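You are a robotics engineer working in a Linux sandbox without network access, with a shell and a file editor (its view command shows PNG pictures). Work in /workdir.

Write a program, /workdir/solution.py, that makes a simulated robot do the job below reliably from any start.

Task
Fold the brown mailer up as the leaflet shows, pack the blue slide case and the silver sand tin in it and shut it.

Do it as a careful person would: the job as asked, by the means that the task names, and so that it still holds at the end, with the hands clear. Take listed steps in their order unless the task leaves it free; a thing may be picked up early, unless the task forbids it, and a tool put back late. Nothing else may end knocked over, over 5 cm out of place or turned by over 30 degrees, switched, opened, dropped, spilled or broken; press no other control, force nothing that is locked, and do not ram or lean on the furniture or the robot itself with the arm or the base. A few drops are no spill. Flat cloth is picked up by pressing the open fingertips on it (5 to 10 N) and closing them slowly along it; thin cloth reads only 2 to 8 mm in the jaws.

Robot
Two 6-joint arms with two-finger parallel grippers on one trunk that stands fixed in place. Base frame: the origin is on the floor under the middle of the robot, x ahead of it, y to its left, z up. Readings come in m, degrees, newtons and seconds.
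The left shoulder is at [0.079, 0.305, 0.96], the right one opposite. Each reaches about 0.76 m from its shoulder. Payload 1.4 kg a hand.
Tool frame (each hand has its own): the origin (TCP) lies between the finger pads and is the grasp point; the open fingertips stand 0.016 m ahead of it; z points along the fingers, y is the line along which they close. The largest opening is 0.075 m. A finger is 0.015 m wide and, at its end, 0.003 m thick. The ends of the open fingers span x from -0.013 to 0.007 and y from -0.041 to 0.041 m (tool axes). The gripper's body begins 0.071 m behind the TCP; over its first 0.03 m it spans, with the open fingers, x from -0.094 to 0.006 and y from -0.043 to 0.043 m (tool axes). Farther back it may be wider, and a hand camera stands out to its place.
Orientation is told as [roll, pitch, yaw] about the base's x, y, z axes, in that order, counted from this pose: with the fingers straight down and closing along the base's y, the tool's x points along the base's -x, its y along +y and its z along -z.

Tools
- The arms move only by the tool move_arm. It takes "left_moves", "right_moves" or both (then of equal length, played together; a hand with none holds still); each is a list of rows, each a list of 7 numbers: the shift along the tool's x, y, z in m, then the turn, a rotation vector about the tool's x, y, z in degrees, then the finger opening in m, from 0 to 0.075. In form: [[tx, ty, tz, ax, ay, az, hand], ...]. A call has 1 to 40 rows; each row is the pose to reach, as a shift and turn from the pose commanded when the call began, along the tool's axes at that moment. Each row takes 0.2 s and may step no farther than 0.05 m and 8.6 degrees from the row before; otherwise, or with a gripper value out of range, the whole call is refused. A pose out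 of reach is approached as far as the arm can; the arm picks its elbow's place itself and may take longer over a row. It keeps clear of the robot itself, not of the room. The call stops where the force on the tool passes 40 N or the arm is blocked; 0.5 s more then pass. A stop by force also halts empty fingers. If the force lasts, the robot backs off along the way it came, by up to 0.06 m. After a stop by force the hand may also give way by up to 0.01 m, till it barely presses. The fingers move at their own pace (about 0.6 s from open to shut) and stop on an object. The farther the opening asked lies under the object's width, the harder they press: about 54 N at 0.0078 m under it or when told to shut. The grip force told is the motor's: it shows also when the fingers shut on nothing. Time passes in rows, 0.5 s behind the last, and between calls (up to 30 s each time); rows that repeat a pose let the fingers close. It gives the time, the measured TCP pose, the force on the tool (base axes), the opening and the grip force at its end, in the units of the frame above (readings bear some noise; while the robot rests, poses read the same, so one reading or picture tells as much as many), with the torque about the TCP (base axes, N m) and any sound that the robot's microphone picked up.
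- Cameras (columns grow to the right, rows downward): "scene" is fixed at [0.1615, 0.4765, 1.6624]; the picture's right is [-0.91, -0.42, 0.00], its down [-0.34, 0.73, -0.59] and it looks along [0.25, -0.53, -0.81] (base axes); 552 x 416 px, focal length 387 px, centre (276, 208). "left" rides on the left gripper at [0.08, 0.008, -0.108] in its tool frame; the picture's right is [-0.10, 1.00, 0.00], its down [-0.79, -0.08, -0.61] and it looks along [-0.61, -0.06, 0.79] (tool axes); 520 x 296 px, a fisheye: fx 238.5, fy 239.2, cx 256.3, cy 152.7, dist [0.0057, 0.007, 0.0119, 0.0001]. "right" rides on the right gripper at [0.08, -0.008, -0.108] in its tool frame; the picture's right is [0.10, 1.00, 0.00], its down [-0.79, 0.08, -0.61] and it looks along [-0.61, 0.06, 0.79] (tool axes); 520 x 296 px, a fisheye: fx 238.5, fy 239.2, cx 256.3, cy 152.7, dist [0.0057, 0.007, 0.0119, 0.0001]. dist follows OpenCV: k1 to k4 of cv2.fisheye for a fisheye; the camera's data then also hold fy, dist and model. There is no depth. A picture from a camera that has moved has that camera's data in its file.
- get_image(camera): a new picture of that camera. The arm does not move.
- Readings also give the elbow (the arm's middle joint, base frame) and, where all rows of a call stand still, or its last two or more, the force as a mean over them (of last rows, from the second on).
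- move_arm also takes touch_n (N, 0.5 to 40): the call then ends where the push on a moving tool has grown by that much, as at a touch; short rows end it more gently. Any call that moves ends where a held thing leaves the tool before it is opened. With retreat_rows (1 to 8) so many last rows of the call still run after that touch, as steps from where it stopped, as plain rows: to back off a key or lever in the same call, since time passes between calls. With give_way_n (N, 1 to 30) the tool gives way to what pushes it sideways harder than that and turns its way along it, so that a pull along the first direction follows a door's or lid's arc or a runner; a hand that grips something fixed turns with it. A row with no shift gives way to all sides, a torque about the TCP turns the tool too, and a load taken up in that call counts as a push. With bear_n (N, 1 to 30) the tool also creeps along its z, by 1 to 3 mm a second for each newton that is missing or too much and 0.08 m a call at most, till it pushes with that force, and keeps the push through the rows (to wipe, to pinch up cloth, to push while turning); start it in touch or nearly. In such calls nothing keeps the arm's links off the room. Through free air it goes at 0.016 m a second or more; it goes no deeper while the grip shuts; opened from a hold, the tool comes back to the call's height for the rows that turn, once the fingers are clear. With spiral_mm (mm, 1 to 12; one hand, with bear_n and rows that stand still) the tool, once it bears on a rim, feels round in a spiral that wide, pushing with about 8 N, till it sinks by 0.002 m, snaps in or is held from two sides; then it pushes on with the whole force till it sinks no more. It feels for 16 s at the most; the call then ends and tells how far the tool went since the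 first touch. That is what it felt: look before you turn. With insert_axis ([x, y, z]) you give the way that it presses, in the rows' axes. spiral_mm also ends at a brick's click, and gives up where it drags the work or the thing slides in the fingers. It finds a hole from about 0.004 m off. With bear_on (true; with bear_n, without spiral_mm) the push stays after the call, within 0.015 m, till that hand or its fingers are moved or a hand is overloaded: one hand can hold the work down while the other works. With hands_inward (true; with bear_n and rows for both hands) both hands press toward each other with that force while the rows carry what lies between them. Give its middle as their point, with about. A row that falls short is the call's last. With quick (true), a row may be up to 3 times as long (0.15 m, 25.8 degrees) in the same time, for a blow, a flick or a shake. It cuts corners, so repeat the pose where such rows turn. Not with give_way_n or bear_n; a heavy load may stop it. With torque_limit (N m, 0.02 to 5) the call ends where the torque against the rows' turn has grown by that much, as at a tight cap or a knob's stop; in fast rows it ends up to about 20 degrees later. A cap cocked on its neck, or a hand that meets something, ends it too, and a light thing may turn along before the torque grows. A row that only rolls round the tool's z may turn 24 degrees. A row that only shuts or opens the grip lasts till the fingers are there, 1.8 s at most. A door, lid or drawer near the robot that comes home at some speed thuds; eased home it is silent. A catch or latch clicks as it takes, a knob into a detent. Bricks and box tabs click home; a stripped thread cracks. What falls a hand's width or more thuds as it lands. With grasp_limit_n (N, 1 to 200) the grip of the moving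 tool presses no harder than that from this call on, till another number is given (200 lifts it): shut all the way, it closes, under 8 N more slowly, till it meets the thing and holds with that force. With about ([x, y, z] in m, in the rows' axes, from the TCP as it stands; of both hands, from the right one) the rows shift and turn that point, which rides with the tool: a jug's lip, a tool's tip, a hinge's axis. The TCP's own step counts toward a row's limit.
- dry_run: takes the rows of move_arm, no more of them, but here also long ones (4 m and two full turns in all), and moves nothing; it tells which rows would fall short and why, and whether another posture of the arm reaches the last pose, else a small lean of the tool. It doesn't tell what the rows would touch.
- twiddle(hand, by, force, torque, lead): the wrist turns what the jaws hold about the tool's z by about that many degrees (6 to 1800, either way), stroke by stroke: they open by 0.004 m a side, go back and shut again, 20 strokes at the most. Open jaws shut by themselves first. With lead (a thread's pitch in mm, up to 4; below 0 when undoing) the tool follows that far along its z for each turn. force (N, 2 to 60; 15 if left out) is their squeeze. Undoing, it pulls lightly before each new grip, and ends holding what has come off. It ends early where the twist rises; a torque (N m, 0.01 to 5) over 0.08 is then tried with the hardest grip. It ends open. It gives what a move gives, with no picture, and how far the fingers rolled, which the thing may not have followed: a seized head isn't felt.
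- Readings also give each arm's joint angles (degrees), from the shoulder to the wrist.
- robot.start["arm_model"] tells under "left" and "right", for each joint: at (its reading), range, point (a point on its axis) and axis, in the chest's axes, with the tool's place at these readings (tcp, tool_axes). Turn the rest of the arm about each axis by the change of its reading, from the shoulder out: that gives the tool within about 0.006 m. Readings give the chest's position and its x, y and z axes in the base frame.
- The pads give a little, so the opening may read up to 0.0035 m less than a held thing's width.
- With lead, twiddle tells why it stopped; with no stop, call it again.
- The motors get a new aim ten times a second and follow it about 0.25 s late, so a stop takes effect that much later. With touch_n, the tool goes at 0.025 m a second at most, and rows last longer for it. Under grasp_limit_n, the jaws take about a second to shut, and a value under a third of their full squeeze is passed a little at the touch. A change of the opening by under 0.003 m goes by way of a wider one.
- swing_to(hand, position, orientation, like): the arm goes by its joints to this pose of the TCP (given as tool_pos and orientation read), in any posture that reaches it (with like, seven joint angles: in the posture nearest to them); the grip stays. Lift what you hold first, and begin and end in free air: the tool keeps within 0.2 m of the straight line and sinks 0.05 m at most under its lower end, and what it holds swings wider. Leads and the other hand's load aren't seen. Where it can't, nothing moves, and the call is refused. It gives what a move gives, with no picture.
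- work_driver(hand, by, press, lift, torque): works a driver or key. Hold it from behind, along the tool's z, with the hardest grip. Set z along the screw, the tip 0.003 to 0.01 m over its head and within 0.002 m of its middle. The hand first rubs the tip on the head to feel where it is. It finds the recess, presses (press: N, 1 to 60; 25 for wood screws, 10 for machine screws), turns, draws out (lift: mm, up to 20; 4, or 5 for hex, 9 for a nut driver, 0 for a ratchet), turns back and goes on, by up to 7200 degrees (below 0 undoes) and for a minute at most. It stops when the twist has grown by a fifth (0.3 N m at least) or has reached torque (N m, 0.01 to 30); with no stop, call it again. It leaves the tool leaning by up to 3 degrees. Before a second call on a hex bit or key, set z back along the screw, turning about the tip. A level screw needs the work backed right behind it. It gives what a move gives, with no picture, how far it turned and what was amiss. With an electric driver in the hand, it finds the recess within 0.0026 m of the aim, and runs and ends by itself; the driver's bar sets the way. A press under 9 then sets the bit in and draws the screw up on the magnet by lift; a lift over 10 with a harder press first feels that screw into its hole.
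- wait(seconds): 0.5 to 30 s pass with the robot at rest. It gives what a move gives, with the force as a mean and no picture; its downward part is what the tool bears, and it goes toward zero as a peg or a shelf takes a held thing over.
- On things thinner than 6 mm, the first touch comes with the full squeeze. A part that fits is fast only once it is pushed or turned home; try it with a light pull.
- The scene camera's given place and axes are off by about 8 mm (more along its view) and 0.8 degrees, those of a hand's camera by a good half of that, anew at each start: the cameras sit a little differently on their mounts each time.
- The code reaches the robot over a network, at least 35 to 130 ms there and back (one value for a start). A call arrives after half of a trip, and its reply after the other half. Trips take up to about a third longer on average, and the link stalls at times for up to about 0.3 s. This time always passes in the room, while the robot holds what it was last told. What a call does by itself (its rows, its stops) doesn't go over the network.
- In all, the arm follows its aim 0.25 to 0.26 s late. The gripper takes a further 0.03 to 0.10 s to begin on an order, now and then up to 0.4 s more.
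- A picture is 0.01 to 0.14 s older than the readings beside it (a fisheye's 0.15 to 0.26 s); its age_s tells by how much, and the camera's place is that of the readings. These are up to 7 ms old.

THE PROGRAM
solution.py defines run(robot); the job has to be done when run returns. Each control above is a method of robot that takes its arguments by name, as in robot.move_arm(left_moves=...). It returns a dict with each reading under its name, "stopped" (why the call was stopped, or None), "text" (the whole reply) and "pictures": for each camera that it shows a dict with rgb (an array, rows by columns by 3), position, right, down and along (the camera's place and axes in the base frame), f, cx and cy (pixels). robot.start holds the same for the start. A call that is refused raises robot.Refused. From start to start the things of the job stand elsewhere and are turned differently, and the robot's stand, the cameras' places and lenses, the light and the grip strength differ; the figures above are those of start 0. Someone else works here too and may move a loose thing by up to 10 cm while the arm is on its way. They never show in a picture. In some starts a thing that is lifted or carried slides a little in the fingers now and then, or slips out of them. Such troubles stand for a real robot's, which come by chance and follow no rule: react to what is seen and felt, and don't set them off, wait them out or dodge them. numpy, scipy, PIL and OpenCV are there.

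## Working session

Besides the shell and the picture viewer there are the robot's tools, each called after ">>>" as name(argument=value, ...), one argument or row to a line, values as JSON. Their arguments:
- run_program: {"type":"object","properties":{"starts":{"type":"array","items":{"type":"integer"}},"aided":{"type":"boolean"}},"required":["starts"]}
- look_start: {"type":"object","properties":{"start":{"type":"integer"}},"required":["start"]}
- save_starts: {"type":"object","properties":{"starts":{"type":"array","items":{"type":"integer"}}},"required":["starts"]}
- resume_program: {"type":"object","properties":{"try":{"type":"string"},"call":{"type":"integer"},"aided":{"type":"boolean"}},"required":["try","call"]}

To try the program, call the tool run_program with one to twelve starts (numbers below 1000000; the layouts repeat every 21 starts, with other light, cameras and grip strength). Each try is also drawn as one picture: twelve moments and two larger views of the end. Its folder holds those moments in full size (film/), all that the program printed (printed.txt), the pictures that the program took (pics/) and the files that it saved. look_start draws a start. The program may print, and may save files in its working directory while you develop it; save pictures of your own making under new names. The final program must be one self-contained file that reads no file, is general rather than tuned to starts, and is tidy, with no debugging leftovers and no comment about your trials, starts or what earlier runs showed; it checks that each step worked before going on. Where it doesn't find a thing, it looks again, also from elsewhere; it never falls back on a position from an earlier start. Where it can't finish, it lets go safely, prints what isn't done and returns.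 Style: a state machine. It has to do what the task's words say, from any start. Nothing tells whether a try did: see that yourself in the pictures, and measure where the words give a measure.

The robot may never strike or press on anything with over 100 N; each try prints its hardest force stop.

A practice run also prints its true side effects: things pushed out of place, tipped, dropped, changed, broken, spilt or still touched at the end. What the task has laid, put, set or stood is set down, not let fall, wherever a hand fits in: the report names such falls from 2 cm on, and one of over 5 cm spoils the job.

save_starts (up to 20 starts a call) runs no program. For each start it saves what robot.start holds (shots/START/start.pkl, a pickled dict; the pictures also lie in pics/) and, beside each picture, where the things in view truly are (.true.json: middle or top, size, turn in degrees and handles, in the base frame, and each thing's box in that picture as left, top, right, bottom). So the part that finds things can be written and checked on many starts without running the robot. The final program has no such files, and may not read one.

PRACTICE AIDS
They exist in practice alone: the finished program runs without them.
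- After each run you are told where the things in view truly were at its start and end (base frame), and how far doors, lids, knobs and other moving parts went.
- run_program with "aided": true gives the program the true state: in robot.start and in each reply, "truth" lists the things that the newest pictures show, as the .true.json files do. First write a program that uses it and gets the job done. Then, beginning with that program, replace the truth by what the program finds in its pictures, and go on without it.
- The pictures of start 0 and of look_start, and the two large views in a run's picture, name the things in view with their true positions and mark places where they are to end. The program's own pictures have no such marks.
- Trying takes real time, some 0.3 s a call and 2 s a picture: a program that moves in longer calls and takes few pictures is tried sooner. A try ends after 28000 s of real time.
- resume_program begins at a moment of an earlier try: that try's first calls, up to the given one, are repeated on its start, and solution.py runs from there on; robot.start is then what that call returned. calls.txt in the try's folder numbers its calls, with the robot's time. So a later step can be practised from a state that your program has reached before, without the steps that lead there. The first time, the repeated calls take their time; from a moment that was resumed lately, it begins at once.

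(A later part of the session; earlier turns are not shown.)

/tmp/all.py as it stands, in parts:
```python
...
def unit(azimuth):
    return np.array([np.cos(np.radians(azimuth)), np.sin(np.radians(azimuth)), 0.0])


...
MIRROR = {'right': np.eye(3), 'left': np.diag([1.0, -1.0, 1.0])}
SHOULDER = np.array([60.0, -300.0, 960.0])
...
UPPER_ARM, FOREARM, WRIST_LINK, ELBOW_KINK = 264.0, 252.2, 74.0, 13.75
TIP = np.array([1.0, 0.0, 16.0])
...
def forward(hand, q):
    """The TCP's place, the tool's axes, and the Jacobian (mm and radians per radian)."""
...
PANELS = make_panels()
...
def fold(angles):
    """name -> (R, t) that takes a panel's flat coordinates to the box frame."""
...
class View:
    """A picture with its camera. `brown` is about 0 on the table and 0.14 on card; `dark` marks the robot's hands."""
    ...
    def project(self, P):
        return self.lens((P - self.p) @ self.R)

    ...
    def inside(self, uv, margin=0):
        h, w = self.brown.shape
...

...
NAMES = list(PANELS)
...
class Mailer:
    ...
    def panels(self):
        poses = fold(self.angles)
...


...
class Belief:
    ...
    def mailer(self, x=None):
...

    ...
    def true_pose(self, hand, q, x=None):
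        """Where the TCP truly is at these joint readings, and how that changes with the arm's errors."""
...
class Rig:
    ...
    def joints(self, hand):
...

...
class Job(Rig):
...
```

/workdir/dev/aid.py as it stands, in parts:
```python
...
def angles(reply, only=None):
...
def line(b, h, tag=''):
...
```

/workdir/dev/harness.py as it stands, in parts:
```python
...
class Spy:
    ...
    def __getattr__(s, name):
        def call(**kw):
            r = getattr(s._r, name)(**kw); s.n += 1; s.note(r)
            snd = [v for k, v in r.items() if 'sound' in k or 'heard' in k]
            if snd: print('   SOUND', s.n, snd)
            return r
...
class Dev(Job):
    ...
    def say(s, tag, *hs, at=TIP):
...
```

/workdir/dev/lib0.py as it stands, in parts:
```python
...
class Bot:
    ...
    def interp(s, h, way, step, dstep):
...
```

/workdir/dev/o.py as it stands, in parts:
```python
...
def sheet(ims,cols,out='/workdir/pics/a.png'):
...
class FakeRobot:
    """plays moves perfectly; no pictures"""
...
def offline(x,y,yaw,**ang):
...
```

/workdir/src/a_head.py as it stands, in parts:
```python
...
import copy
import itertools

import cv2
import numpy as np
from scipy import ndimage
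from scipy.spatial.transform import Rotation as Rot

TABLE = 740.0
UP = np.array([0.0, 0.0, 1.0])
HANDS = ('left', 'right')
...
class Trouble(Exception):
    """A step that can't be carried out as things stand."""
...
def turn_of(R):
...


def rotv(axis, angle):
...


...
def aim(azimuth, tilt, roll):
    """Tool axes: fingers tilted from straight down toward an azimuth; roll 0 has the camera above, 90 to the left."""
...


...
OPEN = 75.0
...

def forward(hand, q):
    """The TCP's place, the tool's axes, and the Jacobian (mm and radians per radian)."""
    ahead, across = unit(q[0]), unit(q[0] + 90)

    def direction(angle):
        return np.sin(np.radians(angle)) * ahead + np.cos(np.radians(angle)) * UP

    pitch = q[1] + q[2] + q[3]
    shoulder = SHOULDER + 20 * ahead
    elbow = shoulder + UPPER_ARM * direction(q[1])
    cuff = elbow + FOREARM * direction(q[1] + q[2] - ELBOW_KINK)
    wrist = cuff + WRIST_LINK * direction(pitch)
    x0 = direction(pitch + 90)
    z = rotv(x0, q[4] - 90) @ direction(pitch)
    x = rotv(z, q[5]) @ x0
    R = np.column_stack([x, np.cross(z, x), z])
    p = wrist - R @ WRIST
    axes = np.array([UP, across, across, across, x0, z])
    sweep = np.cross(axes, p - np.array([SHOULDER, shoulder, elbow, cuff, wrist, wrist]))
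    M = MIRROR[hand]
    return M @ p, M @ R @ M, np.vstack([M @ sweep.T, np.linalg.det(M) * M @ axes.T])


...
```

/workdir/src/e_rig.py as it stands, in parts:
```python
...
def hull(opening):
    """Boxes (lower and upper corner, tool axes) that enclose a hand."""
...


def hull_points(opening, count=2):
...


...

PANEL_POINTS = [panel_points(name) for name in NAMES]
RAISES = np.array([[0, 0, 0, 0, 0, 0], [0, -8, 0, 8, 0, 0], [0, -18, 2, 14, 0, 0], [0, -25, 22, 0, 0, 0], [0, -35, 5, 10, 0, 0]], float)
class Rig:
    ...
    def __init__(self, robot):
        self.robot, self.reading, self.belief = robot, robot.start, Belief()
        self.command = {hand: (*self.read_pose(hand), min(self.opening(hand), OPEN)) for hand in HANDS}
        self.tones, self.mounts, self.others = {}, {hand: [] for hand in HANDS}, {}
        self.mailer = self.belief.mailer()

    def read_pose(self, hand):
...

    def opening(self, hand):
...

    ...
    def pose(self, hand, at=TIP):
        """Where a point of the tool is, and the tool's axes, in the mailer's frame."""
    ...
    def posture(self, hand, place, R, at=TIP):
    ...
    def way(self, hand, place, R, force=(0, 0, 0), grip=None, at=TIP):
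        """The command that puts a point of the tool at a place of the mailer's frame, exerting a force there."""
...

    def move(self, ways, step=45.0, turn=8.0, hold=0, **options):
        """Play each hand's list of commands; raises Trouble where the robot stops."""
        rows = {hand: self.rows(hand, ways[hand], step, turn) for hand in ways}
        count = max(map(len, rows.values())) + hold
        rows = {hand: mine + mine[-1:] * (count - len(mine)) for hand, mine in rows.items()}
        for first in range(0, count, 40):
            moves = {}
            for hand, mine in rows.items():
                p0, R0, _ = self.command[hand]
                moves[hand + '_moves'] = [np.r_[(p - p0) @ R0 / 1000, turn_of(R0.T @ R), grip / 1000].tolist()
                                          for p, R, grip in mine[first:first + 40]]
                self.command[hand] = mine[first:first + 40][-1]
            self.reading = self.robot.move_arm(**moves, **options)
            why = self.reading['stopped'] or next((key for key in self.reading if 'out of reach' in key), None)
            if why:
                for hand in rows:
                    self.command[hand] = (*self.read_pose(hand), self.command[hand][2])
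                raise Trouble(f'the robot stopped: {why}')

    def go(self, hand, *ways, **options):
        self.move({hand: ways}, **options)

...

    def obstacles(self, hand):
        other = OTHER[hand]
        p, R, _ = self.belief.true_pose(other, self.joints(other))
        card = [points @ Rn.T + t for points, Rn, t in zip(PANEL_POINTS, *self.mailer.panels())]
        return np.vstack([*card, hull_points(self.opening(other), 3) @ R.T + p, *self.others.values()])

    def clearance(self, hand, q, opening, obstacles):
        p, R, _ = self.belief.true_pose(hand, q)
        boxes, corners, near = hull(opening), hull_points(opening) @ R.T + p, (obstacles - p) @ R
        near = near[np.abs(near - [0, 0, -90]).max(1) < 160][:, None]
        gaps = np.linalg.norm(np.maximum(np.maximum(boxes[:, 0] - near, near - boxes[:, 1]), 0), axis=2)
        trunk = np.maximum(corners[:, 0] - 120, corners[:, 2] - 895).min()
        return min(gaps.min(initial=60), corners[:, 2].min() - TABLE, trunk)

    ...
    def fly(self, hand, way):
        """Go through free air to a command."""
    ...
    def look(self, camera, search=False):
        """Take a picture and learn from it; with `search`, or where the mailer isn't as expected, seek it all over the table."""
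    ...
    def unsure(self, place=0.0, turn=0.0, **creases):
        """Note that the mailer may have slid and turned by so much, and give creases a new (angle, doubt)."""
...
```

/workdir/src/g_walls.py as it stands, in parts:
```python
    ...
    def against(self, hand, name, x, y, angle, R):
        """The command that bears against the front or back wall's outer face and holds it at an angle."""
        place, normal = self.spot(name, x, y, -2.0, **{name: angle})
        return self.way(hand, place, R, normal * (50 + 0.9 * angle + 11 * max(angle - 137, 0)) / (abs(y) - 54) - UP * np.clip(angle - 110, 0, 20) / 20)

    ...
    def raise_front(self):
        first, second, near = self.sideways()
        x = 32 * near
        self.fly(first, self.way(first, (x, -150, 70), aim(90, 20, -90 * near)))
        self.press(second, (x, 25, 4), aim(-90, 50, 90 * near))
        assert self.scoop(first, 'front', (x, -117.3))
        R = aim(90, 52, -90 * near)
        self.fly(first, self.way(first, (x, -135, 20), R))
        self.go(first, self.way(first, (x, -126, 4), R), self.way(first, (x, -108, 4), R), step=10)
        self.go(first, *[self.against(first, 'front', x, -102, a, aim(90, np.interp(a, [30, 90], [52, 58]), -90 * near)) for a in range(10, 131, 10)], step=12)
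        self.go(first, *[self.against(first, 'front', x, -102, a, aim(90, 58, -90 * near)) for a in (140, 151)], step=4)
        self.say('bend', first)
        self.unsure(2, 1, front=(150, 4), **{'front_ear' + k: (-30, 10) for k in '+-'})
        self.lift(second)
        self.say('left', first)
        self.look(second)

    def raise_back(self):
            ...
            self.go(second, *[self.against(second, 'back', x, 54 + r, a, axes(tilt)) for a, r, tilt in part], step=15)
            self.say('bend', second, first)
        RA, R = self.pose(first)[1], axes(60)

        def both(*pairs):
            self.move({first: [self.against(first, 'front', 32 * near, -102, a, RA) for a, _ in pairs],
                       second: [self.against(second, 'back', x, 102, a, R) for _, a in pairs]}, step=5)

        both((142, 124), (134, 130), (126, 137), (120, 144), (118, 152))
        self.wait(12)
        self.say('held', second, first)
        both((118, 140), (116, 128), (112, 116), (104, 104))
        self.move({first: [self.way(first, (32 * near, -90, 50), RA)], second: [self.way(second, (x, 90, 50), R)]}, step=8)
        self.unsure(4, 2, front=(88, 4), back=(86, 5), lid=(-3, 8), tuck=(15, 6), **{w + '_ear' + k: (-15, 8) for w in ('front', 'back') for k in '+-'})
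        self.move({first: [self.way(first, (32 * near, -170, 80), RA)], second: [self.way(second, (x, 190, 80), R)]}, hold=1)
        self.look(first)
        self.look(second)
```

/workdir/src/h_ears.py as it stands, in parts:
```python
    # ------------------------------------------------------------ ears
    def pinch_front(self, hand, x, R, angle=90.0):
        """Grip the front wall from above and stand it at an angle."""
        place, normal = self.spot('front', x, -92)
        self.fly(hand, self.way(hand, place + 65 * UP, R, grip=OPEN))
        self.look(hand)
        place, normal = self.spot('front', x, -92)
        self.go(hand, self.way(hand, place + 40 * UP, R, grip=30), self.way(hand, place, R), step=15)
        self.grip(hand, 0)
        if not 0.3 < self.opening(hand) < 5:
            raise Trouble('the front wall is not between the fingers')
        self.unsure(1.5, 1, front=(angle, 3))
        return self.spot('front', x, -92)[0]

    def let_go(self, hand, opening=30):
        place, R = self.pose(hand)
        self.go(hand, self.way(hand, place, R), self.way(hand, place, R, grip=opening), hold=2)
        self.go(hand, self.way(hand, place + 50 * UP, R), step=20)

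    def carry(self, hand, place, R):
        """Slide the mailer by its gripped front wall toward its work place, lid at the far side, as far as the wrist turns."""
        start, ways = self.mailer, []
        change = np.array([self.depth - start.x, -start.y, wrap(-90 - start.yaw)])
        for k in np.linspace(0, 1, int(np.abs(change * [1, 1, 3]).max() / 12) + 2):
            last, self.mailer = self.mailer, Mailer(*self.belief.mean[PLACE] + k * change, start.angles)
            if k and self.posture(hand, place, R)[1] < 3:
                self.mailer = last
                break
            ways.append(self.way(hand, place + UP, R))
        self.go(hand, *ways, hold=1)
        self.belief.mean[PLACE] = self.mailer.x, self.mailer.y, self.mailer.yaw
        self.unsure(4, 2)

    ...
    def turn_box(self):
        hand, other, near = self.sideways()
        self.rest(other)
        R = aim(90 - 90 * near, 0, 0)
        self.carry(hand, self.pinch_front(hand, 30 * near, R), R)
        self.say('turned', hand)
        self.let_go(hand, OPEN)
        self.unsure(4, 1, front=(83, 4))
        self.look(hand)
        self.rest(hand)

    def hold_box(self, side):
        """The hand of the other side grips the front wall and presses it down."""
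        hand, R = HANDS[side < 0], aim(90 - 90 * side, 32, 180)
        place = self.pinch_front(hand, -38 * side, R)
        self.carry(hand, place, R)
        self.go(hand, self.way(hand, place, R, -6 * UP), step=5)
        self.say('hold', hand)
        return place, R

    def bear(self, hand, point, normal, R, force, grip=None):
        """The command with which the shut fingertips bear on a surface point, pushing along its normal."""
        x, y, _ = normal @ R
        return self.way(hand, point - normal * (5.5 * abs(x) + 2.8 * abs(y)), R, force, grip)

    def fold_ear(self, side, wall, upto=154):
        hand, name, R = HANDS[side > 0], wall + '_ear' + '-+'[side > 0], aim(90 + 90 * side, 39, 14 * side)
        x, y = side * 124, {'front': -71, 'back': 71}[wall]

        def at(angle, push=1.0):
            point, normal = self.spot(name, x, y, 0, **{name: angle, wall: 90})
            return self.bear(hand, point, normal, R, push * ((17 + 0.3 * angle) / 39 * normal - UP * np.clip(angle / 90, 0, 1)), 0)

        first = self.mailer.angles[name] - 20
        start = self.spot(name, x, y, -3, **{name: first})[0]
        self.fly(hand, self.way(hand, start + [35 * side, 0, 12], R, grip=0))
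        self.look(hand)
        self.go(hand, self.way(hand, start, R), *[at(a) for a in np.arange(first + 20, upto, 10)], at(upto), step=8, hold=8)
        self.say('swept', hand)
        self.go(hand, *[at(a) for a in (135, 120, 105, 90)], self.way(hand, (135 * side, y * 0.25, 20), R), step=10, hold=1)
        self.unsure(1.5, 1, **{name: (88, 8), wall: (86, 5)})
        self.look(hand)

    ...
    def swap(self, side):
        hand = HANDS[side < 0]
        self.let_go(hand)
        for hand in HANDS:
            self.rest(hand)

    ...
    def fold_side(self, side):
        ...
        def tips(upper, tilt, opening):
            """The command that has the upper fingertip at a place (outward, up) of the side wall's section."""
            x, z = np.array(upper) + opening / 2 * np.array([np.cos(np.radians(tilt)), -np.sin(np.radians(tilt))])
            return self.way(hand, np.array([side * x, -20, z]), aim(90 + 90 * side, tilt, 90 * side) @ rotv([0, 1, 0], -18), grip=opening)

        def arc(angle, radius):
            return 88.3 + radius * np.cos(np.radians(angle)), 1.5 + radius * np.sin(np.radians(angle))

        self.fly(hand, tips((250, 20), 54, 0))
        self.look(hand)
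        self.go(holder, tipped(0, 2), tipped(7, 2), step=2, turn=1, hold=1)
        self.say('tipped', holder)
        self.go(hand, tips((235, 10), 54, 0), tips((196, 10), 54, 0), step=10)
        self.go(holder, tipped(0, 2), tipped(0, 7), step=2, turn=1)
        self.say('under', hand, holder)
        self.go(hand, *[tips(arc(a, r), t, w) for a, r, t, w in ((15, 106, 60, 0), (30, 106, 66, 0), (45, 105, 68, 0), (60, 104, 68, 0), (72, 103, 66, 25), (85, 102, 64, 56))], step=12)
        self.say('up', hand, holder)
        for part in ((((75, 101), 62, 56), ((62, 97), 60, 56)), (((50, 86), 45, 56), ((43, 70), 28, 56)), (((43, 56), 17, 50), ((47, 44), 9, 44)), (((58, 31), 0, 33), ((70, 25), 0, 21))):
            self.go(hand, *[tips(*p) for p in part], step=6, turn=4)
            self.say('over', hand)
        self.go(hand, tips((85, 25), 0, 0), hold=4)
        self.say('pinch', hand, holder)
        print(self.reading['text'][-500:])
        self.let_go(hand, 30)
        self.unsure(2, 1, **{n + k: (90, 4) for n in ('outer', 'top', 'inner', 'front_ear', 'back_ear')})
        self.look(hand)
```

View /workdir/pics/a.png

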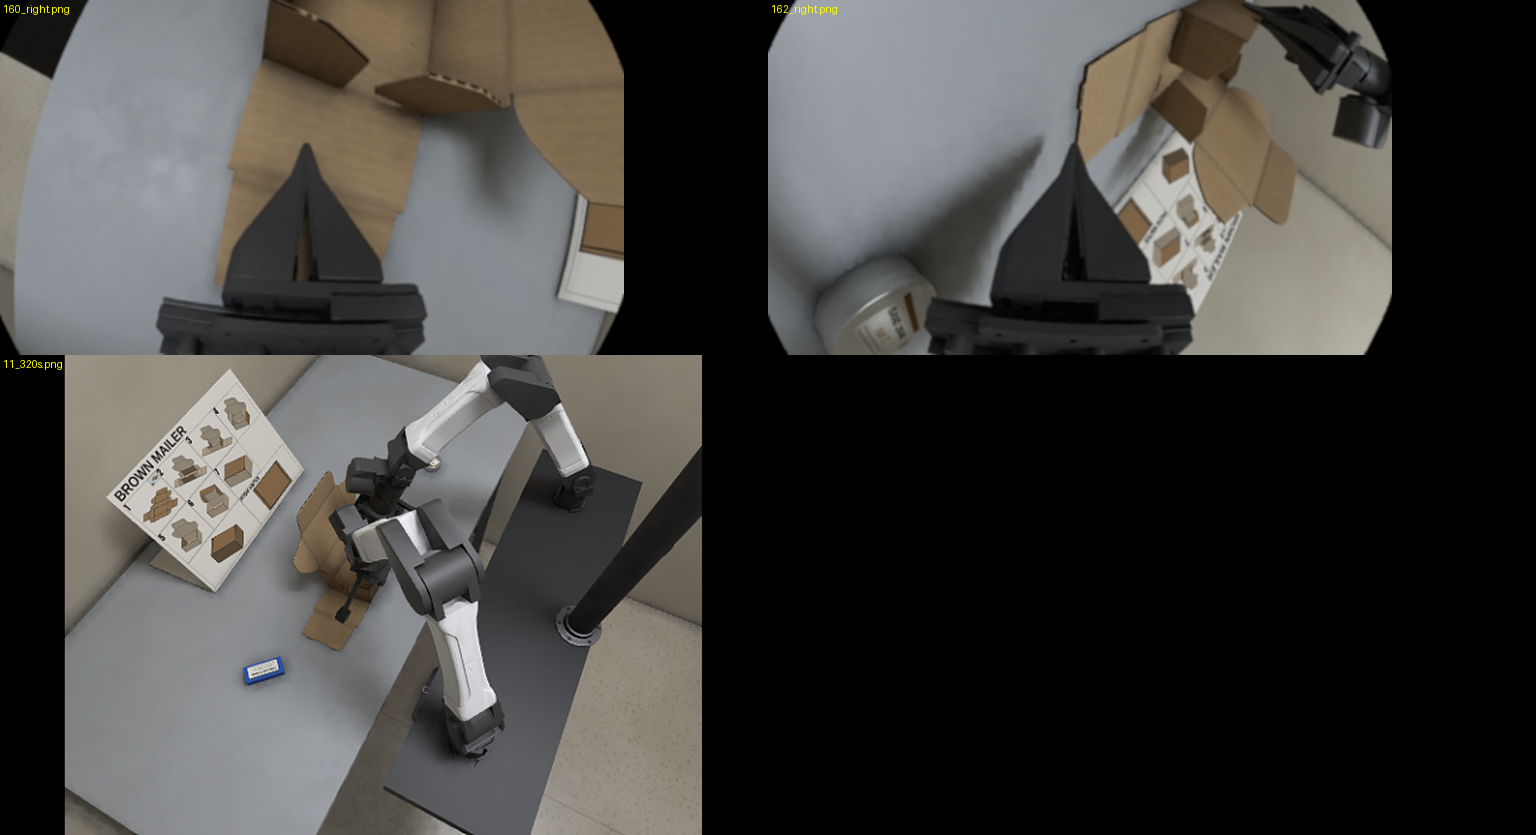

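```bash
cd /workdir
python3 - <<'E'
s=open('src/e_rig.py').read()
a=s.index("    def move(self"); b=s.index("    def go(self")
s=s[:a]+'''    def move(self, ways, step=45.0, turn=8.0, hold=0, loose=False, **options):
        """Play each hand's list of commands; raises Trouble where the robot stops. With `loose`, card may leave the fingers."""
        rows = {hand: self.rows(hand, ways[hand], step, turn) for hand in ways}
        count = max(map(len, rows.values())) + hold
        rows = {hand: mine + mine[-1:] * (count - len(mine)) for hand, mine in rows.items()}
        for first in range(0, count, 40):
            moves = {}
            for hand, mine in rows.items():
                p0, R0, _ = self.command[hand]
                moves[hand + '_moves'] = [np.r_[(p - p0) @ R0 / 1000, turn_of(R0.T @ R), grip / 1000].tolist()
                                          for p, R, grip in mine[first:first + 40]]
                self.command[hand] = mine[first:first + 40][-1]
            self.reading = self.robot.move_arm(**moves, **options)
            why = self.reading['stopped'] or next((key for key in self.reading if 'out of reach' in key), None)
            if why:
                for hand in rows:
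                    self.command[hand] = (*self.read_pose(hand), self.command[hand][2])
                row = re.search(r'row (\\d+)', why)
                if loose and row and 'left the tool' in why:
                    done = first + int(row.group(1))
                    return self.move({hand: mine[done:] or mine[-1:] for hand, mine in rows.items()}, step, turn, 0, done < count, **options)
                raise Trouble(f'the robot stopped: {why}')

'''+s[b:]
open('src/e_rig.py','w').write(s)
s=open('src/a_head.py').read()
s=s.replace("import itertools\n","import itertools\nimport re\n")
open('src/a_head.py','w').write(s)

s=open('src/g_walls.py').read()
s=s.replace("for a in (140, 151)], step=4)","for a in (140, 148, 156)], step=4)")
s=s.replace("both((142, 124), (134, 130), (126, 137), (120, 144), (118, 152))","both((148, 124), (140, 130), (134, 136), (132, 142))")
s=s.replace("both((118, 140), (116, 128), (112, 116), (104, 104))","both((128, 130), (118, 118), (104, 104))")
s=s.replace("front=(88, 4), back=(86, 5), lid=(-3, 8), tuck=(15, 6), **{w + '_ear' + k: (-15, 8) for w in ('front', 'back') for k in '+-'})","front=(88, 4), back=(80, 4), lid=(0, 3), tuck=(15, 6), **{'front_ear' + k: (-15, 8) for k in '+-'})")
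open('src/g_walls.py','w').write(s)

s=open('src/h_ears.py').read()
a=s.index("    def pinch_front"); b=s.index("    def let_go")
s=s[:a]+'''    def pinch(self, hand, wall, place, R, lead):
        """Grip the front or back wall, coming in by `lead`, and so stand it upright."""
        place, self.holds[hand] = np.array(place, float), (np.array(place, float), R, np.array(lead, float))
        self.fly(hand, self.way(hand, place + lead, R, grip=OPEN))
        self.look(hand)
        self.go(hand, self.way(hand, place + 0.7 * np.array(lead), R, grip=50), self.way(hand, place, R), step=15)
        self.go(hand, self.way(hand, place, R, grip=25), self.way(hand, place, R, grip=12), self.way(hand, place, R, grip=0), hold=3, loose=True)
        if not 0.8 < self.opening(hand) < 5:
            raise Trouble(f'the {wall} wall is not between the fingers')
        self.unsure(2.5, 1, **{wall: (90, 2)})
        return place

    holds = {}

'''+s[b:]
a=s.index("    def let_go"); b=s.index("    def carry")
s=s[:a]+'''    def let_go(self, hand, lead, opening=30):
        place, R = self.pose(hand)
        self.go(hand, self.way(hand, place, R), self.way(hand, place, R, grip=opening), hold=2, loose=True)
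        self.go(hand, self.way(hand, place + lead, R), step=20)

'''+s[b:]
s=s.replace("self.pinch_front(hand, 30 * near, R)","self.pinch(hand, 'front', (30 * near, -54.1, 39), R, 65 * UP)")
s=s.replace("self.let_go(hand, OPEN)\n        self.unsure(4, 1, front=(83, 4))","self.let_go(hand, 50 * UP, OPEN)\n        self.unsure(4, 1, front=(87, 3), back=(77, 5))")
s=s.replace("self.pinch_front(hand, -38 * side, R)","self.pinch(hand, 'front', (-38 * side, -54.1, 39), R, 65 * UP)")
s=s.replace("""    def bear(self""","""    def hold_back(self, side):
        hand, R = HANDS[side < 0], aim(90 - 90 * side, 54, 0)
        self.let_go(hand, 60 * UP)
        self.unsure(2, 1, front=(87, 3))
        place = self.pinch(hand, 'back', (-72 * side, 54.1, 41), R, (-85 * side, 0, 10))
        self.go(hand, self.way(hand, place, R, -6 * UP), step=5)
        self.say('hold', hand)
        self.held = place, R

    def bear(self""")
s=s.replace("**{name: angle, wall: 90})","**{name: angle})").replace("push * ((17 + 0.3 * angle) / 39 * normal - UP * np.clip(angle / 90, 0, 1))","push * (17 + 0.3 * angle) / 39 * normal")
s=s.replace("**{name: (88, 8), wall: (86, 5)})","**{name: (85, 6), wall: (self.mailer.angles[wall] - 2, 4)})")
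s=s.replace("        self.let_go(hand)\n","        self.let_go(hand, self.holds[hand][2], 50)\n")
s=s.replace("for p in part], step=6, turn=4)","for p in part], step=6, turn=4, loose=True)").replace("tips((85, 25), 0, 0), hold=4)","tips((85, 25), 0, 0), hold=4, loose=True)")
s=s.replace("self.let_go(hand, 30)","self.let_go(hand, 60 * UP)")
open('src/h_ears.py','w').write(s)
s=open('src/e_rig.py').read()
s=s.replace("self.tones, self.mounts, self.others = {}, {hand: [] for hand in HANDS}, {}","self.tones, self.mounts, self.others, self.holds = {}, {hand: [] for hand in HANDS}, {}, {}")
open('src/e_rig.py','w').write(s)
s=open('src/h_ears.py').read().replace("    holds = {}\n\n","")
open('src/h_ears.py','w').write(s)
E
./mk "-raise_front -raise_back -turn_box -fold_ears:1 hold_back:1 fold_side:1" 024/scoop_tuck
```

```text
/workdir/runs/024_start6/ck_scoop_tuck.pkl call 44
```

>>> resume_program(
  try="024_start6",
  call=44,
  aided=true,
)

```text
start 6: the program ran to its end; ended at 292 s after 84 calls; force stops 0; side effects: sample mailer back is still touched; sample mailer left back ear is still touched; sample mailer right inner is still touched; sample mailer flap is still touched; picture: runs/034_start6/film.png
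truly, at the start (base frame, m): brown mailer middle [0.461, 0.053, 0.741], turned 172.0 degrees; blue slide case middle [0.496, 0.336, 0.749], turned 46.0 degrees; brown mailer inside top [0.46, 0.049, 0.743], turned 172.0 degrees; silver sand tin middle [0.424, -0.367, 0.749], turned -23.0 degrees; brown mailer right lid wing middle [0.337, -0.1, 0.741], turned to 0.0 degrees (shut 90.0, open 0.0); brown mailer right back ear middle [0.341, -0.014, 0.741], turned to 0.0 degrees (shut 90.0, open 0.0); brown mailer lid middle [0.436, -0.114, 0.741], turned to -0.0 degrees (shut 90.0, open 0.0); brown mailer tuck flap middle [0.424, -0.194, 0.741], turned to -0.0 degrees (shut 90.0, open 0.0); brown mailer back wall middle [0.448, -0.032, 0.741], turned to -0.0 degrees (shut 90.0, open 0.0); brown mailer right outer wall middle [0.342, 0.071, 0.741], turned to -0.0 degrees (shut 90.0, open 0.0); brown mailer right wall top middle [0.308, 0.076, 0.741], turned to 0.0 degrees (shut 90.0, open 0.0); brown mailer right inner wall middle [0.274, 0.081, 0.741], turned to 0.0 degrees (shut 90.0, open 0.0); brown mailer left lid wing middle [0.535, -0.129, 0.741], turned to 0.0 degrees (shut 90.0, open 0.0); brown mailer left back ear middle [0.556, -0.046, 0.741], turned to 0.0 degrees (shut 90.0, open 0.0); brown mailer right front ear middle [0.366, 0.152, 0.741], turned to -0.0 degrees (shut 90.0, open 0.0); brown mailer front wall middle [0.473, 0.137, 0.741], turned to 0.0 degrees (shut 90.0, open 0.0)
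truly, at the end (base frame, m): brown mailer middle [0.434, 0.006, 0.742], turned -90.0 degrees; blue slide case middle [0.496, 0.336, 0.749], turned 46.0 degrees; brown mailer inside top [0.438, 0.006, 0.744], turned -90.0 degrees; silver sand tin middle [0.424, -0.367, 0.749], turned -23.0 degrees; brown mailer left back ear middle [0.488, 0.115, 0.771], turned to 0.4 degrees (shut 90.0, open 0.0); brown mailer right inner wall middle [0.434, -0.082, 0.815], turned to 40.3 degrees (shut 90.0, open 0.0); brown mailer right wall top middle [0.435, -0.112, 0.801], turned to 57.3 degrees (shut 90.0, open 0.0); brown mailer left lid wing middle [0.491, 0.107, 0.857], turned to 0.2 degrees (shut 90.0, open 0.0); brown mailer right front ear middle [0.403, -0.081, 0.774], turned to 87.1 degrees (shut 90.0, open 0.0); brown mailer right outer wall middle [0.434, -0.099, 0.77], turned to 59.8 degrees (shut 90.0, open 0.0); brown mailer right lid wing middle [0.493, -0.094, 0.858], turned to -0.7 degrees (shut 90.0, open 0.0); brown mailer left outer wall middle [0.433, 0.126, 0.742], turned to 0.5 degrees (shut 90.0, open 0.0); brown mailer right back ear middle [0.465, -0.08, 0.773], turned to 86.7 degrees (shut 90.0, open 0.0); brown mailer back wall middle [0.488, 0.006, 0.774], turned to 89.1 degrees (shut 90.0, open 0.0); brown mailer left wall top middle [0.433, 0.16, 0.742], turned to -0.1 degrees (shut 90.0, open 0.0); brown mailer lid middle [0.492, 0.007, 0.857], turned to -2.3 degrees (shut 90.0, open 0.0)
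truly, parts that move: brown mailer right lid wing turns from 90 (shut) to 0 (open) degrees: 0 at the start, -0.7 to 0.2 on the way, -0.7 at the end; brown mailer right back ear turns from 90 (shut) to 0 (open) degrees: 0 at the start, -4.9 to 156.5 on the way, 86.7 at the end; brown mailer lid turns from 90 (shut) to 0 (open) degrees: -0 at the start, -8.6 to 10.7 on the way, -2.3 at the end; brown mailer tuck flap turns from 90 (shut) to 0 (open) degrees: -0 at the start, -0 to 20.8 on the way, 16.9 at the end; brown mailer back wall turns from 90 (shut) to 0 (open) degrees: -0 at the start, -0.1 to 138 on the way, 89.1 at the end; brown mailer right outer wall turns from 90 (shut) to 0 (open) degrees: -0 at the start, -0 to 90.4 on the way, 59.8 at the end; brown mailer right wall top turns from 90 (shut) to 0 (open) degrees: 0 at the start, 0 to 99.5 on the way, 57.3 at the end; brown mailer right inner wall turns from 90 (shut) to 0 (open) degrees: 0 at the start, 0 to 76.7 on the way, 40.3 at the end
CHECKPOINT raise_front call 64 t=133
CHECKPOINT raise_back call 81 t=176
CHECKPOINT turn_box call 91 t=203
CHECKPOINT fold_ears1 call 107 t=244
111 look left 0.57 box err -0 -2 0.3 fe-=-20(+1~1) fe+=87(-0~2) be+=85(-1~1)
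114 hold L[-73.1  53.   40.1] F[ 1.   0.5 -6.3] w2.2 | box err -0 0 1.3 back=89 fe+=87 be+=85
CHECKPOINT hold_back1 call 114 t=261
116 look right 0.72 box err -2 -0 1.1 front=88(+1~1) back=89(+1~1) fe-=-19(+1~1)
117 tipped L[-77.3  54.4  53.7] F[ 3.8  2.  -4.6] w2.2 | box err 0 -2 0.1 TILT 8 z24 front=88 back=88 fe-=-19 o-=-2 top-=4 i-=6
119 under R[194.6 -20.    9.4] F[ 2.5 -0.8  1.7] w0.0 L[-72.6  52.6  40.5] F[ 0.2 -0.1 -7.2] w2.2 | box err 0 -1 1.1 back=90 fe-=-19 fe+=87 o+=11 top+=7 i+=6
120 up R[109.6 -19.2  78. ] F[ 0.5 -0.5 -0.6] w55.9 L[-72.6  52.7  40.5] F[ 0.2 -0.1 -7.2] w2.2 | box err 0 -1 1.1 back=90 fe+=89 be+=89 o+=84 top+=5 i+=5
121 over R[ 77.5 -20.1  70.8] F[-0.7 -0.2 -0.3] w55.9 | box err 0 -0 1.1 back=90 fe+=90 be+=90 o+=90 top+=32 i+=12
122 over R[ 66.7 -19.   57.2] F[ 1.  -0.7  0.5] w56.1 | box err 0 -0 1.1 front=88 back=90 fe+=90 be+=90 o+=90 top+=77 i+=11
123 over R[ 66.6 -18.4  42.5] F[ 0.   0.1 -1.9] w43.9 | box err 1 -0 1.1 front=88 back=90 fe+=90 be+=90 o+=90 top+=100 i+=20
124 over R[ 78.2 -14.2  33.4] F[-1.1  1.6 -9.7] w20.3 | box err 1 -2 0.1 front=88 back=89 fe+=90 be+=90 o+=90 top+=99 i+=60
125 pinch R[ 79.5 -11.7  31.8] F[-0.3  0.5 -6.1] w17.7 L[-73.   53.4  40.2] F[ 0.4 -0.3 -7.2] w2.2 | box err 1 -2 0.1 front=88 back=89 lid=-9 fe+=90 be+=90 o+=90 top+=87 i+=77
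 -22.7, -0.9]
right_force: [-0.8, -2.4, 11.8]
right_mean force: [-0.57, -2.02, 11.6]
right_moment: [1.03, -0.18, -0.03]
right_grip_width: 0.0177
right_grasp_force: 59.9
right_joint angles: [34.1, 34.7, 0.0, 104.3, 19.8, 99.3, 32.4]
right_elbow: [0.2002, -0.2051, 1.177]
right joints allow a turn about the tool's z of: [80.0, -150.0]
the right forearm leant on something, up to 9 N
chest position: [-0.0003, -0.0001, 0.96]
chest axes: [[1.0, 0.0, 0.0004], [0.0, 1.0, 0.0001], [-0.0004, -0.0001, 1.0]]
128 look right 0.57 box err 1 0 1.2 back=89(+1~1) lid=-2(+3~1) fe+=87(+3~4) be+=87(+3~4) o+=60(+30~2) top+=57(+33~3) i+=40(+50~3)
CHECKPOINT fold_side1 call 128 t=292
```

```bash
cd /workdir; cat > /tmp/t.py <<'E'
exec(open('/workdir/dev/o.py').read())
def frames(hand,q):
    ahead=unit(q[0]); d=lambda a: np.sin(np.radians(a))*ahead+np.cos(np.radians(a))*UP
    pitch=q[1]+q[2]+q[3]; el=SHOULDER+20*ahead+UPPER_ARM*d(q[1]); cuff=el+FOREARM*d(q[1]+q[2]-ELBOW_KINK); w=cuff+WRIST_LINK*d(pitch)
    M=MIRROR[hand]; return M@el,M@cuff,M@w,M@d(pitch-90),M@unit(q[0]+90),M@d(pitch)
ims=[]
for k in range(20):
    j=Job(FakeRobot(k)); v=View(j.reading['pictures']['scene'])
    for hand in HANDS:
        q=j.joints(hand); el,cuff,w,out,ac,dn=frames(hand,q)
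        c=v.project(w)
        if not v.inside(c,55): continue
        sc=(4 if hand=='right' else 2.6); h=int(190/sc)
        im=cv2.resize(np.clip(cv2.copyMakeBorder(v.rgb,99,99,99,99,0)[int(c[1])-h+99:int(c[1])+h+99,int(c[0])-h+99:int(c[0])+h+99].astype(float)**0.75*4.5,0,255).astype(np.uint8),None,fx=sc,fy=sc,interpolation=cv2.INTER_CUBIC)
        px=lambda P: tuple(np.round((v.project(P)-c.astype(int)+h+0.5)*sc).astype(int))
        cv2.line(im,px(el),px(cuff),(255,255,0),1); cv2.line(im,px(w),px(cuff),(255,255,0),1)
        for t in range(-40,101,20): cv2.circle(im,px(w+out*t),2,(255,0,0),-1)
        for t in range(-60,61,20): cv2.circle(im,px(cuff+ac*t),2,(0,255,0),-1)
        p,R,_=forward(hand,q); cv2.line(im,px(w),px(w+R[:,2]*95),(0,255,255),1); cv2.circle(im,px(p+R@TIP),3,(0,255,255),1)
        cv2.putText(im,'%d %s'%(k,hand),(3,12),0,0.4,(255,255,0)); ims.append(im)
print(len(ims)); sheet(ims[:8],4)
E
python3 /tmp/t.py
```

```text
14
```

View /workdir/pics/a.png

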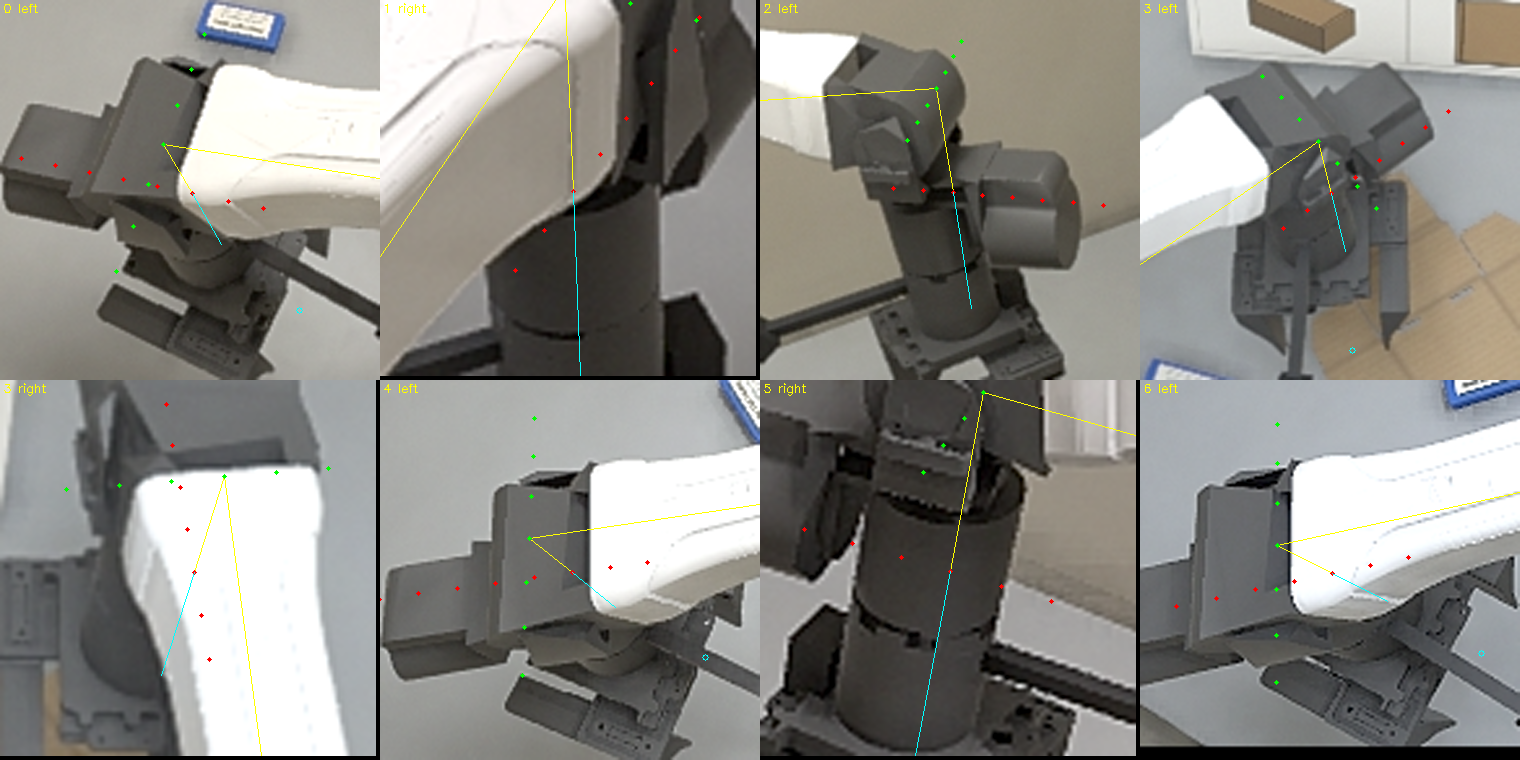

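```bash
cd /workdir; python3 - <<'E'
s=open('src/a_head.py').read()
s=s.replace('''def forward(hand, q):
    """The TCP's place, the tool's axes, and the Jacobian (mm and radians per radian)."""
    ahead, across = unit(q[0]), unit(q[0] + 90)

    def direction(angle):
        return np.sin(np.radians(angle)) * ahead + np.cos(np.radians(angle)) * UP

    pitch = q[1] + q[2] + q[3]
    shoulder = SHOULDER + 20 * ahead
    elbow = shoulder + UPPER_ARM * direction(q[1])
    cuff = elbow + FOREARM * direction(q[1] + q[2] - ELBOW_KINK)
    wrist = cuff + WRIST_LINK * direction(pitch)
    x0 = direction(pitch + 90)
    z = rotv(x0, q[4] - 90) @ direction(pitch)
''','''def skeleton(q):
    """The right arm's shoulder, elbow, cuff and wrist, and the axis of the wrist's side joint."""
    def direction(angle):
        return np.sin(np.radians(angle)) * unit(q[0]) + np.cos(np.radians(angle)) * UP

    shoulder = SHOULDER + 20 * unit(q[0])
    elbow = shoulder + UPPER_ARM * direction(q[1])
    cuff = elbow + FOREARM * direction(q[1] + q[2] - ELBOW_KINK)
    return shoulder, elbow, cuff, cuff + WRIST_LINK * direction(q[1:4].sum()), direction(q[1:4].sum() + 90)


def forward(hand, q):
    """The TCP's place, the tool's axes, and the Jacobian (mm and radians per radian)."""
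    shoulder, elbow, cuff, wrist, x0 = skeleton(q)
    across = unit(q[0] + 90)
    z = rotv(x0, q[4] - 90) @ (wrist - cuff) / WRIST_LINK
''')
open('src/a_head.py','w').write(s)
s=open('src/e_rig.py').read()
s=s.replace('''    def obstacles(self, hand):''','''    def limbs(self, hand, q):
        """The middles of balls that enclose the forearm and the wrist with its motor."""
        _, elbow, cuff, wrist, back = skeleton(q)
        balls = np.vstack([np.linspace(elbow, cuff, 7)[2:], (cuff + wrist) / 2, wrist, wrist - 35 * back, wrist - 66 * back]) @ MIRROR[hand]
        (read_p, read_R, _), (p, R, _) = forward(hand, q), self.belief.true_pose(hand, q)
        return (balls - read_p) @ read_R @ R.T + p

    def obstacles(self, hand):''')
s=s.replace("        return np.vstack([*card, hull_points(self.opening(other), 3) @ R.T + p, *self.others.values()])",
"""        skin = (self.limbs(other, self.joints(other))[:, None] + LIMB * np.vstack([np.eye(3), -np.eye(3)])).reshape(-1, 3)
        return np.vstack([*card, hull_points(self.opening(other), 3) @ R.T + p, skin, *self.others.values()])""")
s=s.replace("        return min(gaps.min(initial=60), corners[:, 2].min() - TABLE, trunk)","""        balls = self.limbs(hand, q)
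        arm = min(cdist(balls, obstacles).min(), balls[:, 2].min() - TABLE) - LIMB
        return min(gaps.min(initial=60), corners[:, 2].min() - TABLE, trunk, arm)""")
s=s.replace("PANEL_POINTS = [","LIMB = 38.0\nPANEL_POINTS = [")
open('src/e_rig.py','w').write(s)
s=open('src/a_head.py').read()
s=s.replace("from scipy.spatial.transform","from scipy.spatial.distance import cdist\nfrom scipy.spatial.transform")
open('src/a_head.py','w').write(s)

s=open('src/h_ears.py').read()
s=s.replace("np.array([side * x, -20, z]), aim(90 + 90 * side, tilt, 90 * side) @ rotv([0, 1, 0], -18)","np.array([side * x, -6, z]), aim(90 + 90 * side, tilt, 90 * side) @ rotv([0, 1, 0], -np.interp(tilt, [30, 60], [30, 22]))")
s=s.replace("tips((196, 10), 54, 0)","tips((203, 11), 54, 0)").replace("tips((235, 10), 54, 0)","tips((235, 11), 54, 0)")
s=s.replace("((15, 106, 60, 0), (30, 106, 66, 0), (45, 105, 68, 0), (60, 104, 68, 0), (72, 103, 66, 25), (85, 102, 64, 56))","((15, 115, 60, 0), (30, 116, 66, 0), (45, 116, 68, 0), (60, 116, 68, 0), (72, 116, 66, 30), (85, 116, 64, 70))")
s=s.replace("((((75, 101), 62, 56), ((62, 97), 60, 56)), (((50, 86), 45, 56), ((43, 70), 28, 56)), (((43, 56), 17, 50), ((47, 44), 9, 44)), (((58, 31), 0, 33), ((70, 25), 0, 21)))",
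 "((((78, 117), 66, 70), ((56, 109), 60, 70)), (((39, 92), 42, 70), ((30, 68), 29, 70)), (((35, 39), 12, 57), ((46, 25), 3, 45)), (((56, 17), 0, 35), ((62, 13), 0, 29)))")
s=s.replace("tips((85, 25), 0, 0)","tips((76, 13), 0, 15), tips((85, 13), 0, 0)")
s=s.replace("        print(self.reading['text'][-500:])\n","")
s=s.replace("self.let_go(hand, 60 * UP)\n        self.unsure(2, 1, **{n","self.let_go(hand, (0, -25, 75))\n        self.unsure(2, 1, **{n")
open('src/h_ears.py','w').write(s)
s=open('dev/harness.py').read()
s=s.replace("snd = [v for k, v in r.items() if 'sound' in k or 'heard' in k]","snd = [l for l in r.get('text', '').split('\\n') if any(w in l for w in ('sound', 'heard', 'click', 'leant', 'thud', 'stopped'))]")
open('dev/harness.py','w').write(s)
E
cat >> dev/o.py <<'E'
def sketch(j,qs,views=((90,0),(0,0),(0,89.9)),sc=0.9,size=(500,380),c=(0,0,110)):
    """qs: list of (hand,q,opening); box frame"""
    m=j.mailer; loc=lambda P:(P-m.origin)@m.axes; polys=[]; ims=[]
    for n,(Rn,t) in fold(m.angles).items(): polys.append((np.c_[PANELS[n][3],np.full(len(PANELS[n][3]),1.5)]@Rn.T+t,(200,160,100),0))
    for hand,q,g in qs:
        col=(90,90,220) if hand=='left' else (90,200,90); p,R,_=j.belief.true_pose(hand,q)
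        for b in hull_points(g).reshape(-1,8,3): polys.append((loc(b@R.T+p),col,1))
        for b in j.limbs(hand,q): polys.append((loc(b[None]),col,2))
    for az,el in views:
        a,e=np.radians([az,el]); d=np.array([np.sin(a)*np.cos(e),-np.cos(a)*np.cos(e),np.sin(e)]); r=np.array([np.cos(a),np.sin(a),0]); u=np.cross(d,r)
        im=np.full((size[1],size[0],3),255,np.uint8)
        for P,col,kind in sorted(polys,key=lambda t:(t[0]@d).mean()):
            Q=P-c; uv=np.c_[size[0]/2+sc*Q@r,size[1]/2-sc*Q@u].astype(np.int32)
            if kind==2: uv=cv2.ellipse2Poly(tuple(map(int,uv[0])),(int(LIMB*sc),)*2,0,0,360,20)
            if kind: uv=cv2.convexHull(uv)
            ov=im.copy(); cv2.fillPoly(ov,[uv],col); im=cv2.addWeighted(im,0.5,ov,0.5,0); cv2.polylines(im,[uv],True,(0,0,0),1)
        ims.append(im)
    return np.hstack(ims)
def gaps(j,hand,q,g,skip=2,panels=NAMES):
    """nearest (mm, part, panel), leaving out the fingertips"""
    p,R,_=j.belief.true_pose(hand,q); B=hull(g); out=[]; balls=j.limbs(hand,q)
    nm=['body','motor','cam']+['fin%d'%(i//2) for i in range(10)]
    for n,pts,Rn,t in zip(NAMES,PANEL_POINTS,*j.mailer.panels()):
        if n not in panels: continue
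        P=pts@Rn.T+t; near=((P-p)@R)[:,None]
        d=np.linalg.norm(np.maximum(np.maximum(B[:,0]-near,near-B[:,1]),0),axis=2).min(0)
        out+=[(round(v),a,n) for i,(v,a) in enumerate(zip(d,nm)) if not 3<=i<3+2*skip]+[(round(cdist(balls,P).min()-LIMB),'arm',n)]
    out.append((round(min((hull_points(g)[:24]@R.T+p)[:,2].min(),balls[:,2].min()-LIMB)-TABLE),'any','table'))
    return sorted(set(out))[:3]
E
cat > /tmp/t.py <<'E'
exec(open('/workdir/dev/o.py').read())
for X in (350,440):
    j=offline(X,0,-90,front=90,back=90,tuck=17)
    for (x,z),t,w in (((250,20),54,0),((203,11),54,0),((170,84),68,0),((98,117),64,70),((56,109),60,70),((39,92),42,70),((30,68),29,70),((46,25),3,45),((85,13),0,0)):
        x,z=np.array([x,z])+w/2*np.array([np.cos(np.radians(t)),-np.sin(np.radians(t))])
        q,m=j.posture('right',np.array([x,-6,z]),aim(180,t,90)@rotv([0,1,0],-np.interp(t,[30,60],[30,22])))
        print(X,q,round(m),gaps(j,'right',q,w,panels=('lid','tuck','wing+','front')))
E
python3 /tmp/t.py; ./mk "fold_side:1" 034/hold_back1
```

```text
350 [-21.6  34.4 138.8  -3.7  33.2  -3.7] 31 [(31, 'any', 'table'), (158, 'fin2', 'wing+'), (164, 'fin3', 'wing+')]
350 [-11.8  35.9 145.8 -25.7  36.1  12.7] 29 [(22, 'any', 'table'), (122, 'fin2', 'wing+'), (124, 'fin3', 'wing+')]
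350 [ -9.3  27.2 148.2 -29.   24.6  27.5] 23 [(74, 'any', 'table'), (78, 'fin2', 'wing+'), (83, 'fin2', 'wing+')]
350 [  4.4  25.1 152.1 -44.2  36.6  42.9] 23 [(31, 'fin3', 'wing+'), (37, 'fin2', 'wing+'), (50, 'fin4', 'wing+')]
350 [ 14.3  25.1 151.  -46.5  46.7  48.3] 24 [(17, 'fin4', 'wing+'), (24, 'fin3', 'wing+'), (33, 'body', 'wing+')]
350 [ 24.9  14.9 148.7 -28.5  69.4  44. ] 26 [(20, 'fin4', 'tuck'), (22, 'fin4', 'wing+'), (23, 'fin4', 'lid')]
350 [ 33.2  15.2 144.9 -20.6  85.6  42.8] 30 [(20, 'body', 'tuck'), (23, 'body', 'wing+'), (24, 'body', 'lid')]
350 [ 43.8  23.5 129.3   2.7 108.3  40.6] 46 [(14, 'arm', 'tuck'), (16, 'fin3', 'front'), (17, 'fin3', 'front')]
350 [ 42.8  24.9 130.6   1.6 109.9  38.8] 44 [(10, 'fin3', 'front'), (10, 'fin4', 'front'), (13, 'arm', 'tuck')]
440 [-16.2  43.  118.8  -0.   34.5   5.5] 33 [(31, 'any', 'table'), (158, 'fin2', 'wing+'), (164, 'fin3', 'wing+')]
440 [ -8.8  43.4 124.4 -15.4  37.5  17.3] 35 [(22, 'any', 'table'), (122, 'fin2', 'wing+'), (124, 'fin3', 'wing+')]
440 [ -6.9  37.  126.8 -21.5  26.   32. ] 24 [(74, 'any', 'table'), (78, 'fin2', 'wing+'), (83, 'fin2', 'wing+')]
440 [  3.2  34.5 129.5 -30.   35.8  41.6] 34 [(31, 'fin3', 'wing+'), (37, 'fin2', 'wing+'), (50, 'fin4', 'wing+')]
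440 [ 10.7  34.5 128.5 -31.1  44.   45. ] 42 [(17, 'fin4', 'wing+'), (24, 'fin3', 'wing+'), (33, 'body', 'wing+')]
440 [ 18.7  27.3 127.4 -17.7  65.1  39.1] 48 [(20, 'fin4', 'tuck'), (22, 'fin4', 'wing+'), (23, 'fin4', 'lid')]
440 [ 25.3  27.4 124.9 -12.   80.4  36.7] 50 [(20, 'body', 'tuck'), (23, 'body', 'wing+'), (24, 'body', 'lid')]
440 [ 34.6  34.4 111.    7.7 104.3  32. ] 64 [(10, 'arm', 'tuck'), (16, 'fin3', 'front'), (17, 'fin3', 'front')]
440 [ 33.7  35.5 112.2   6.7 106.1  30.1] 63 [(8, 'arm', 'tuck'), (10, 'fin3', 'front'), (10, 'fin4', 'front')]
/workdir/runs/034_start6/ck_hold_back1.pkl call 114
```

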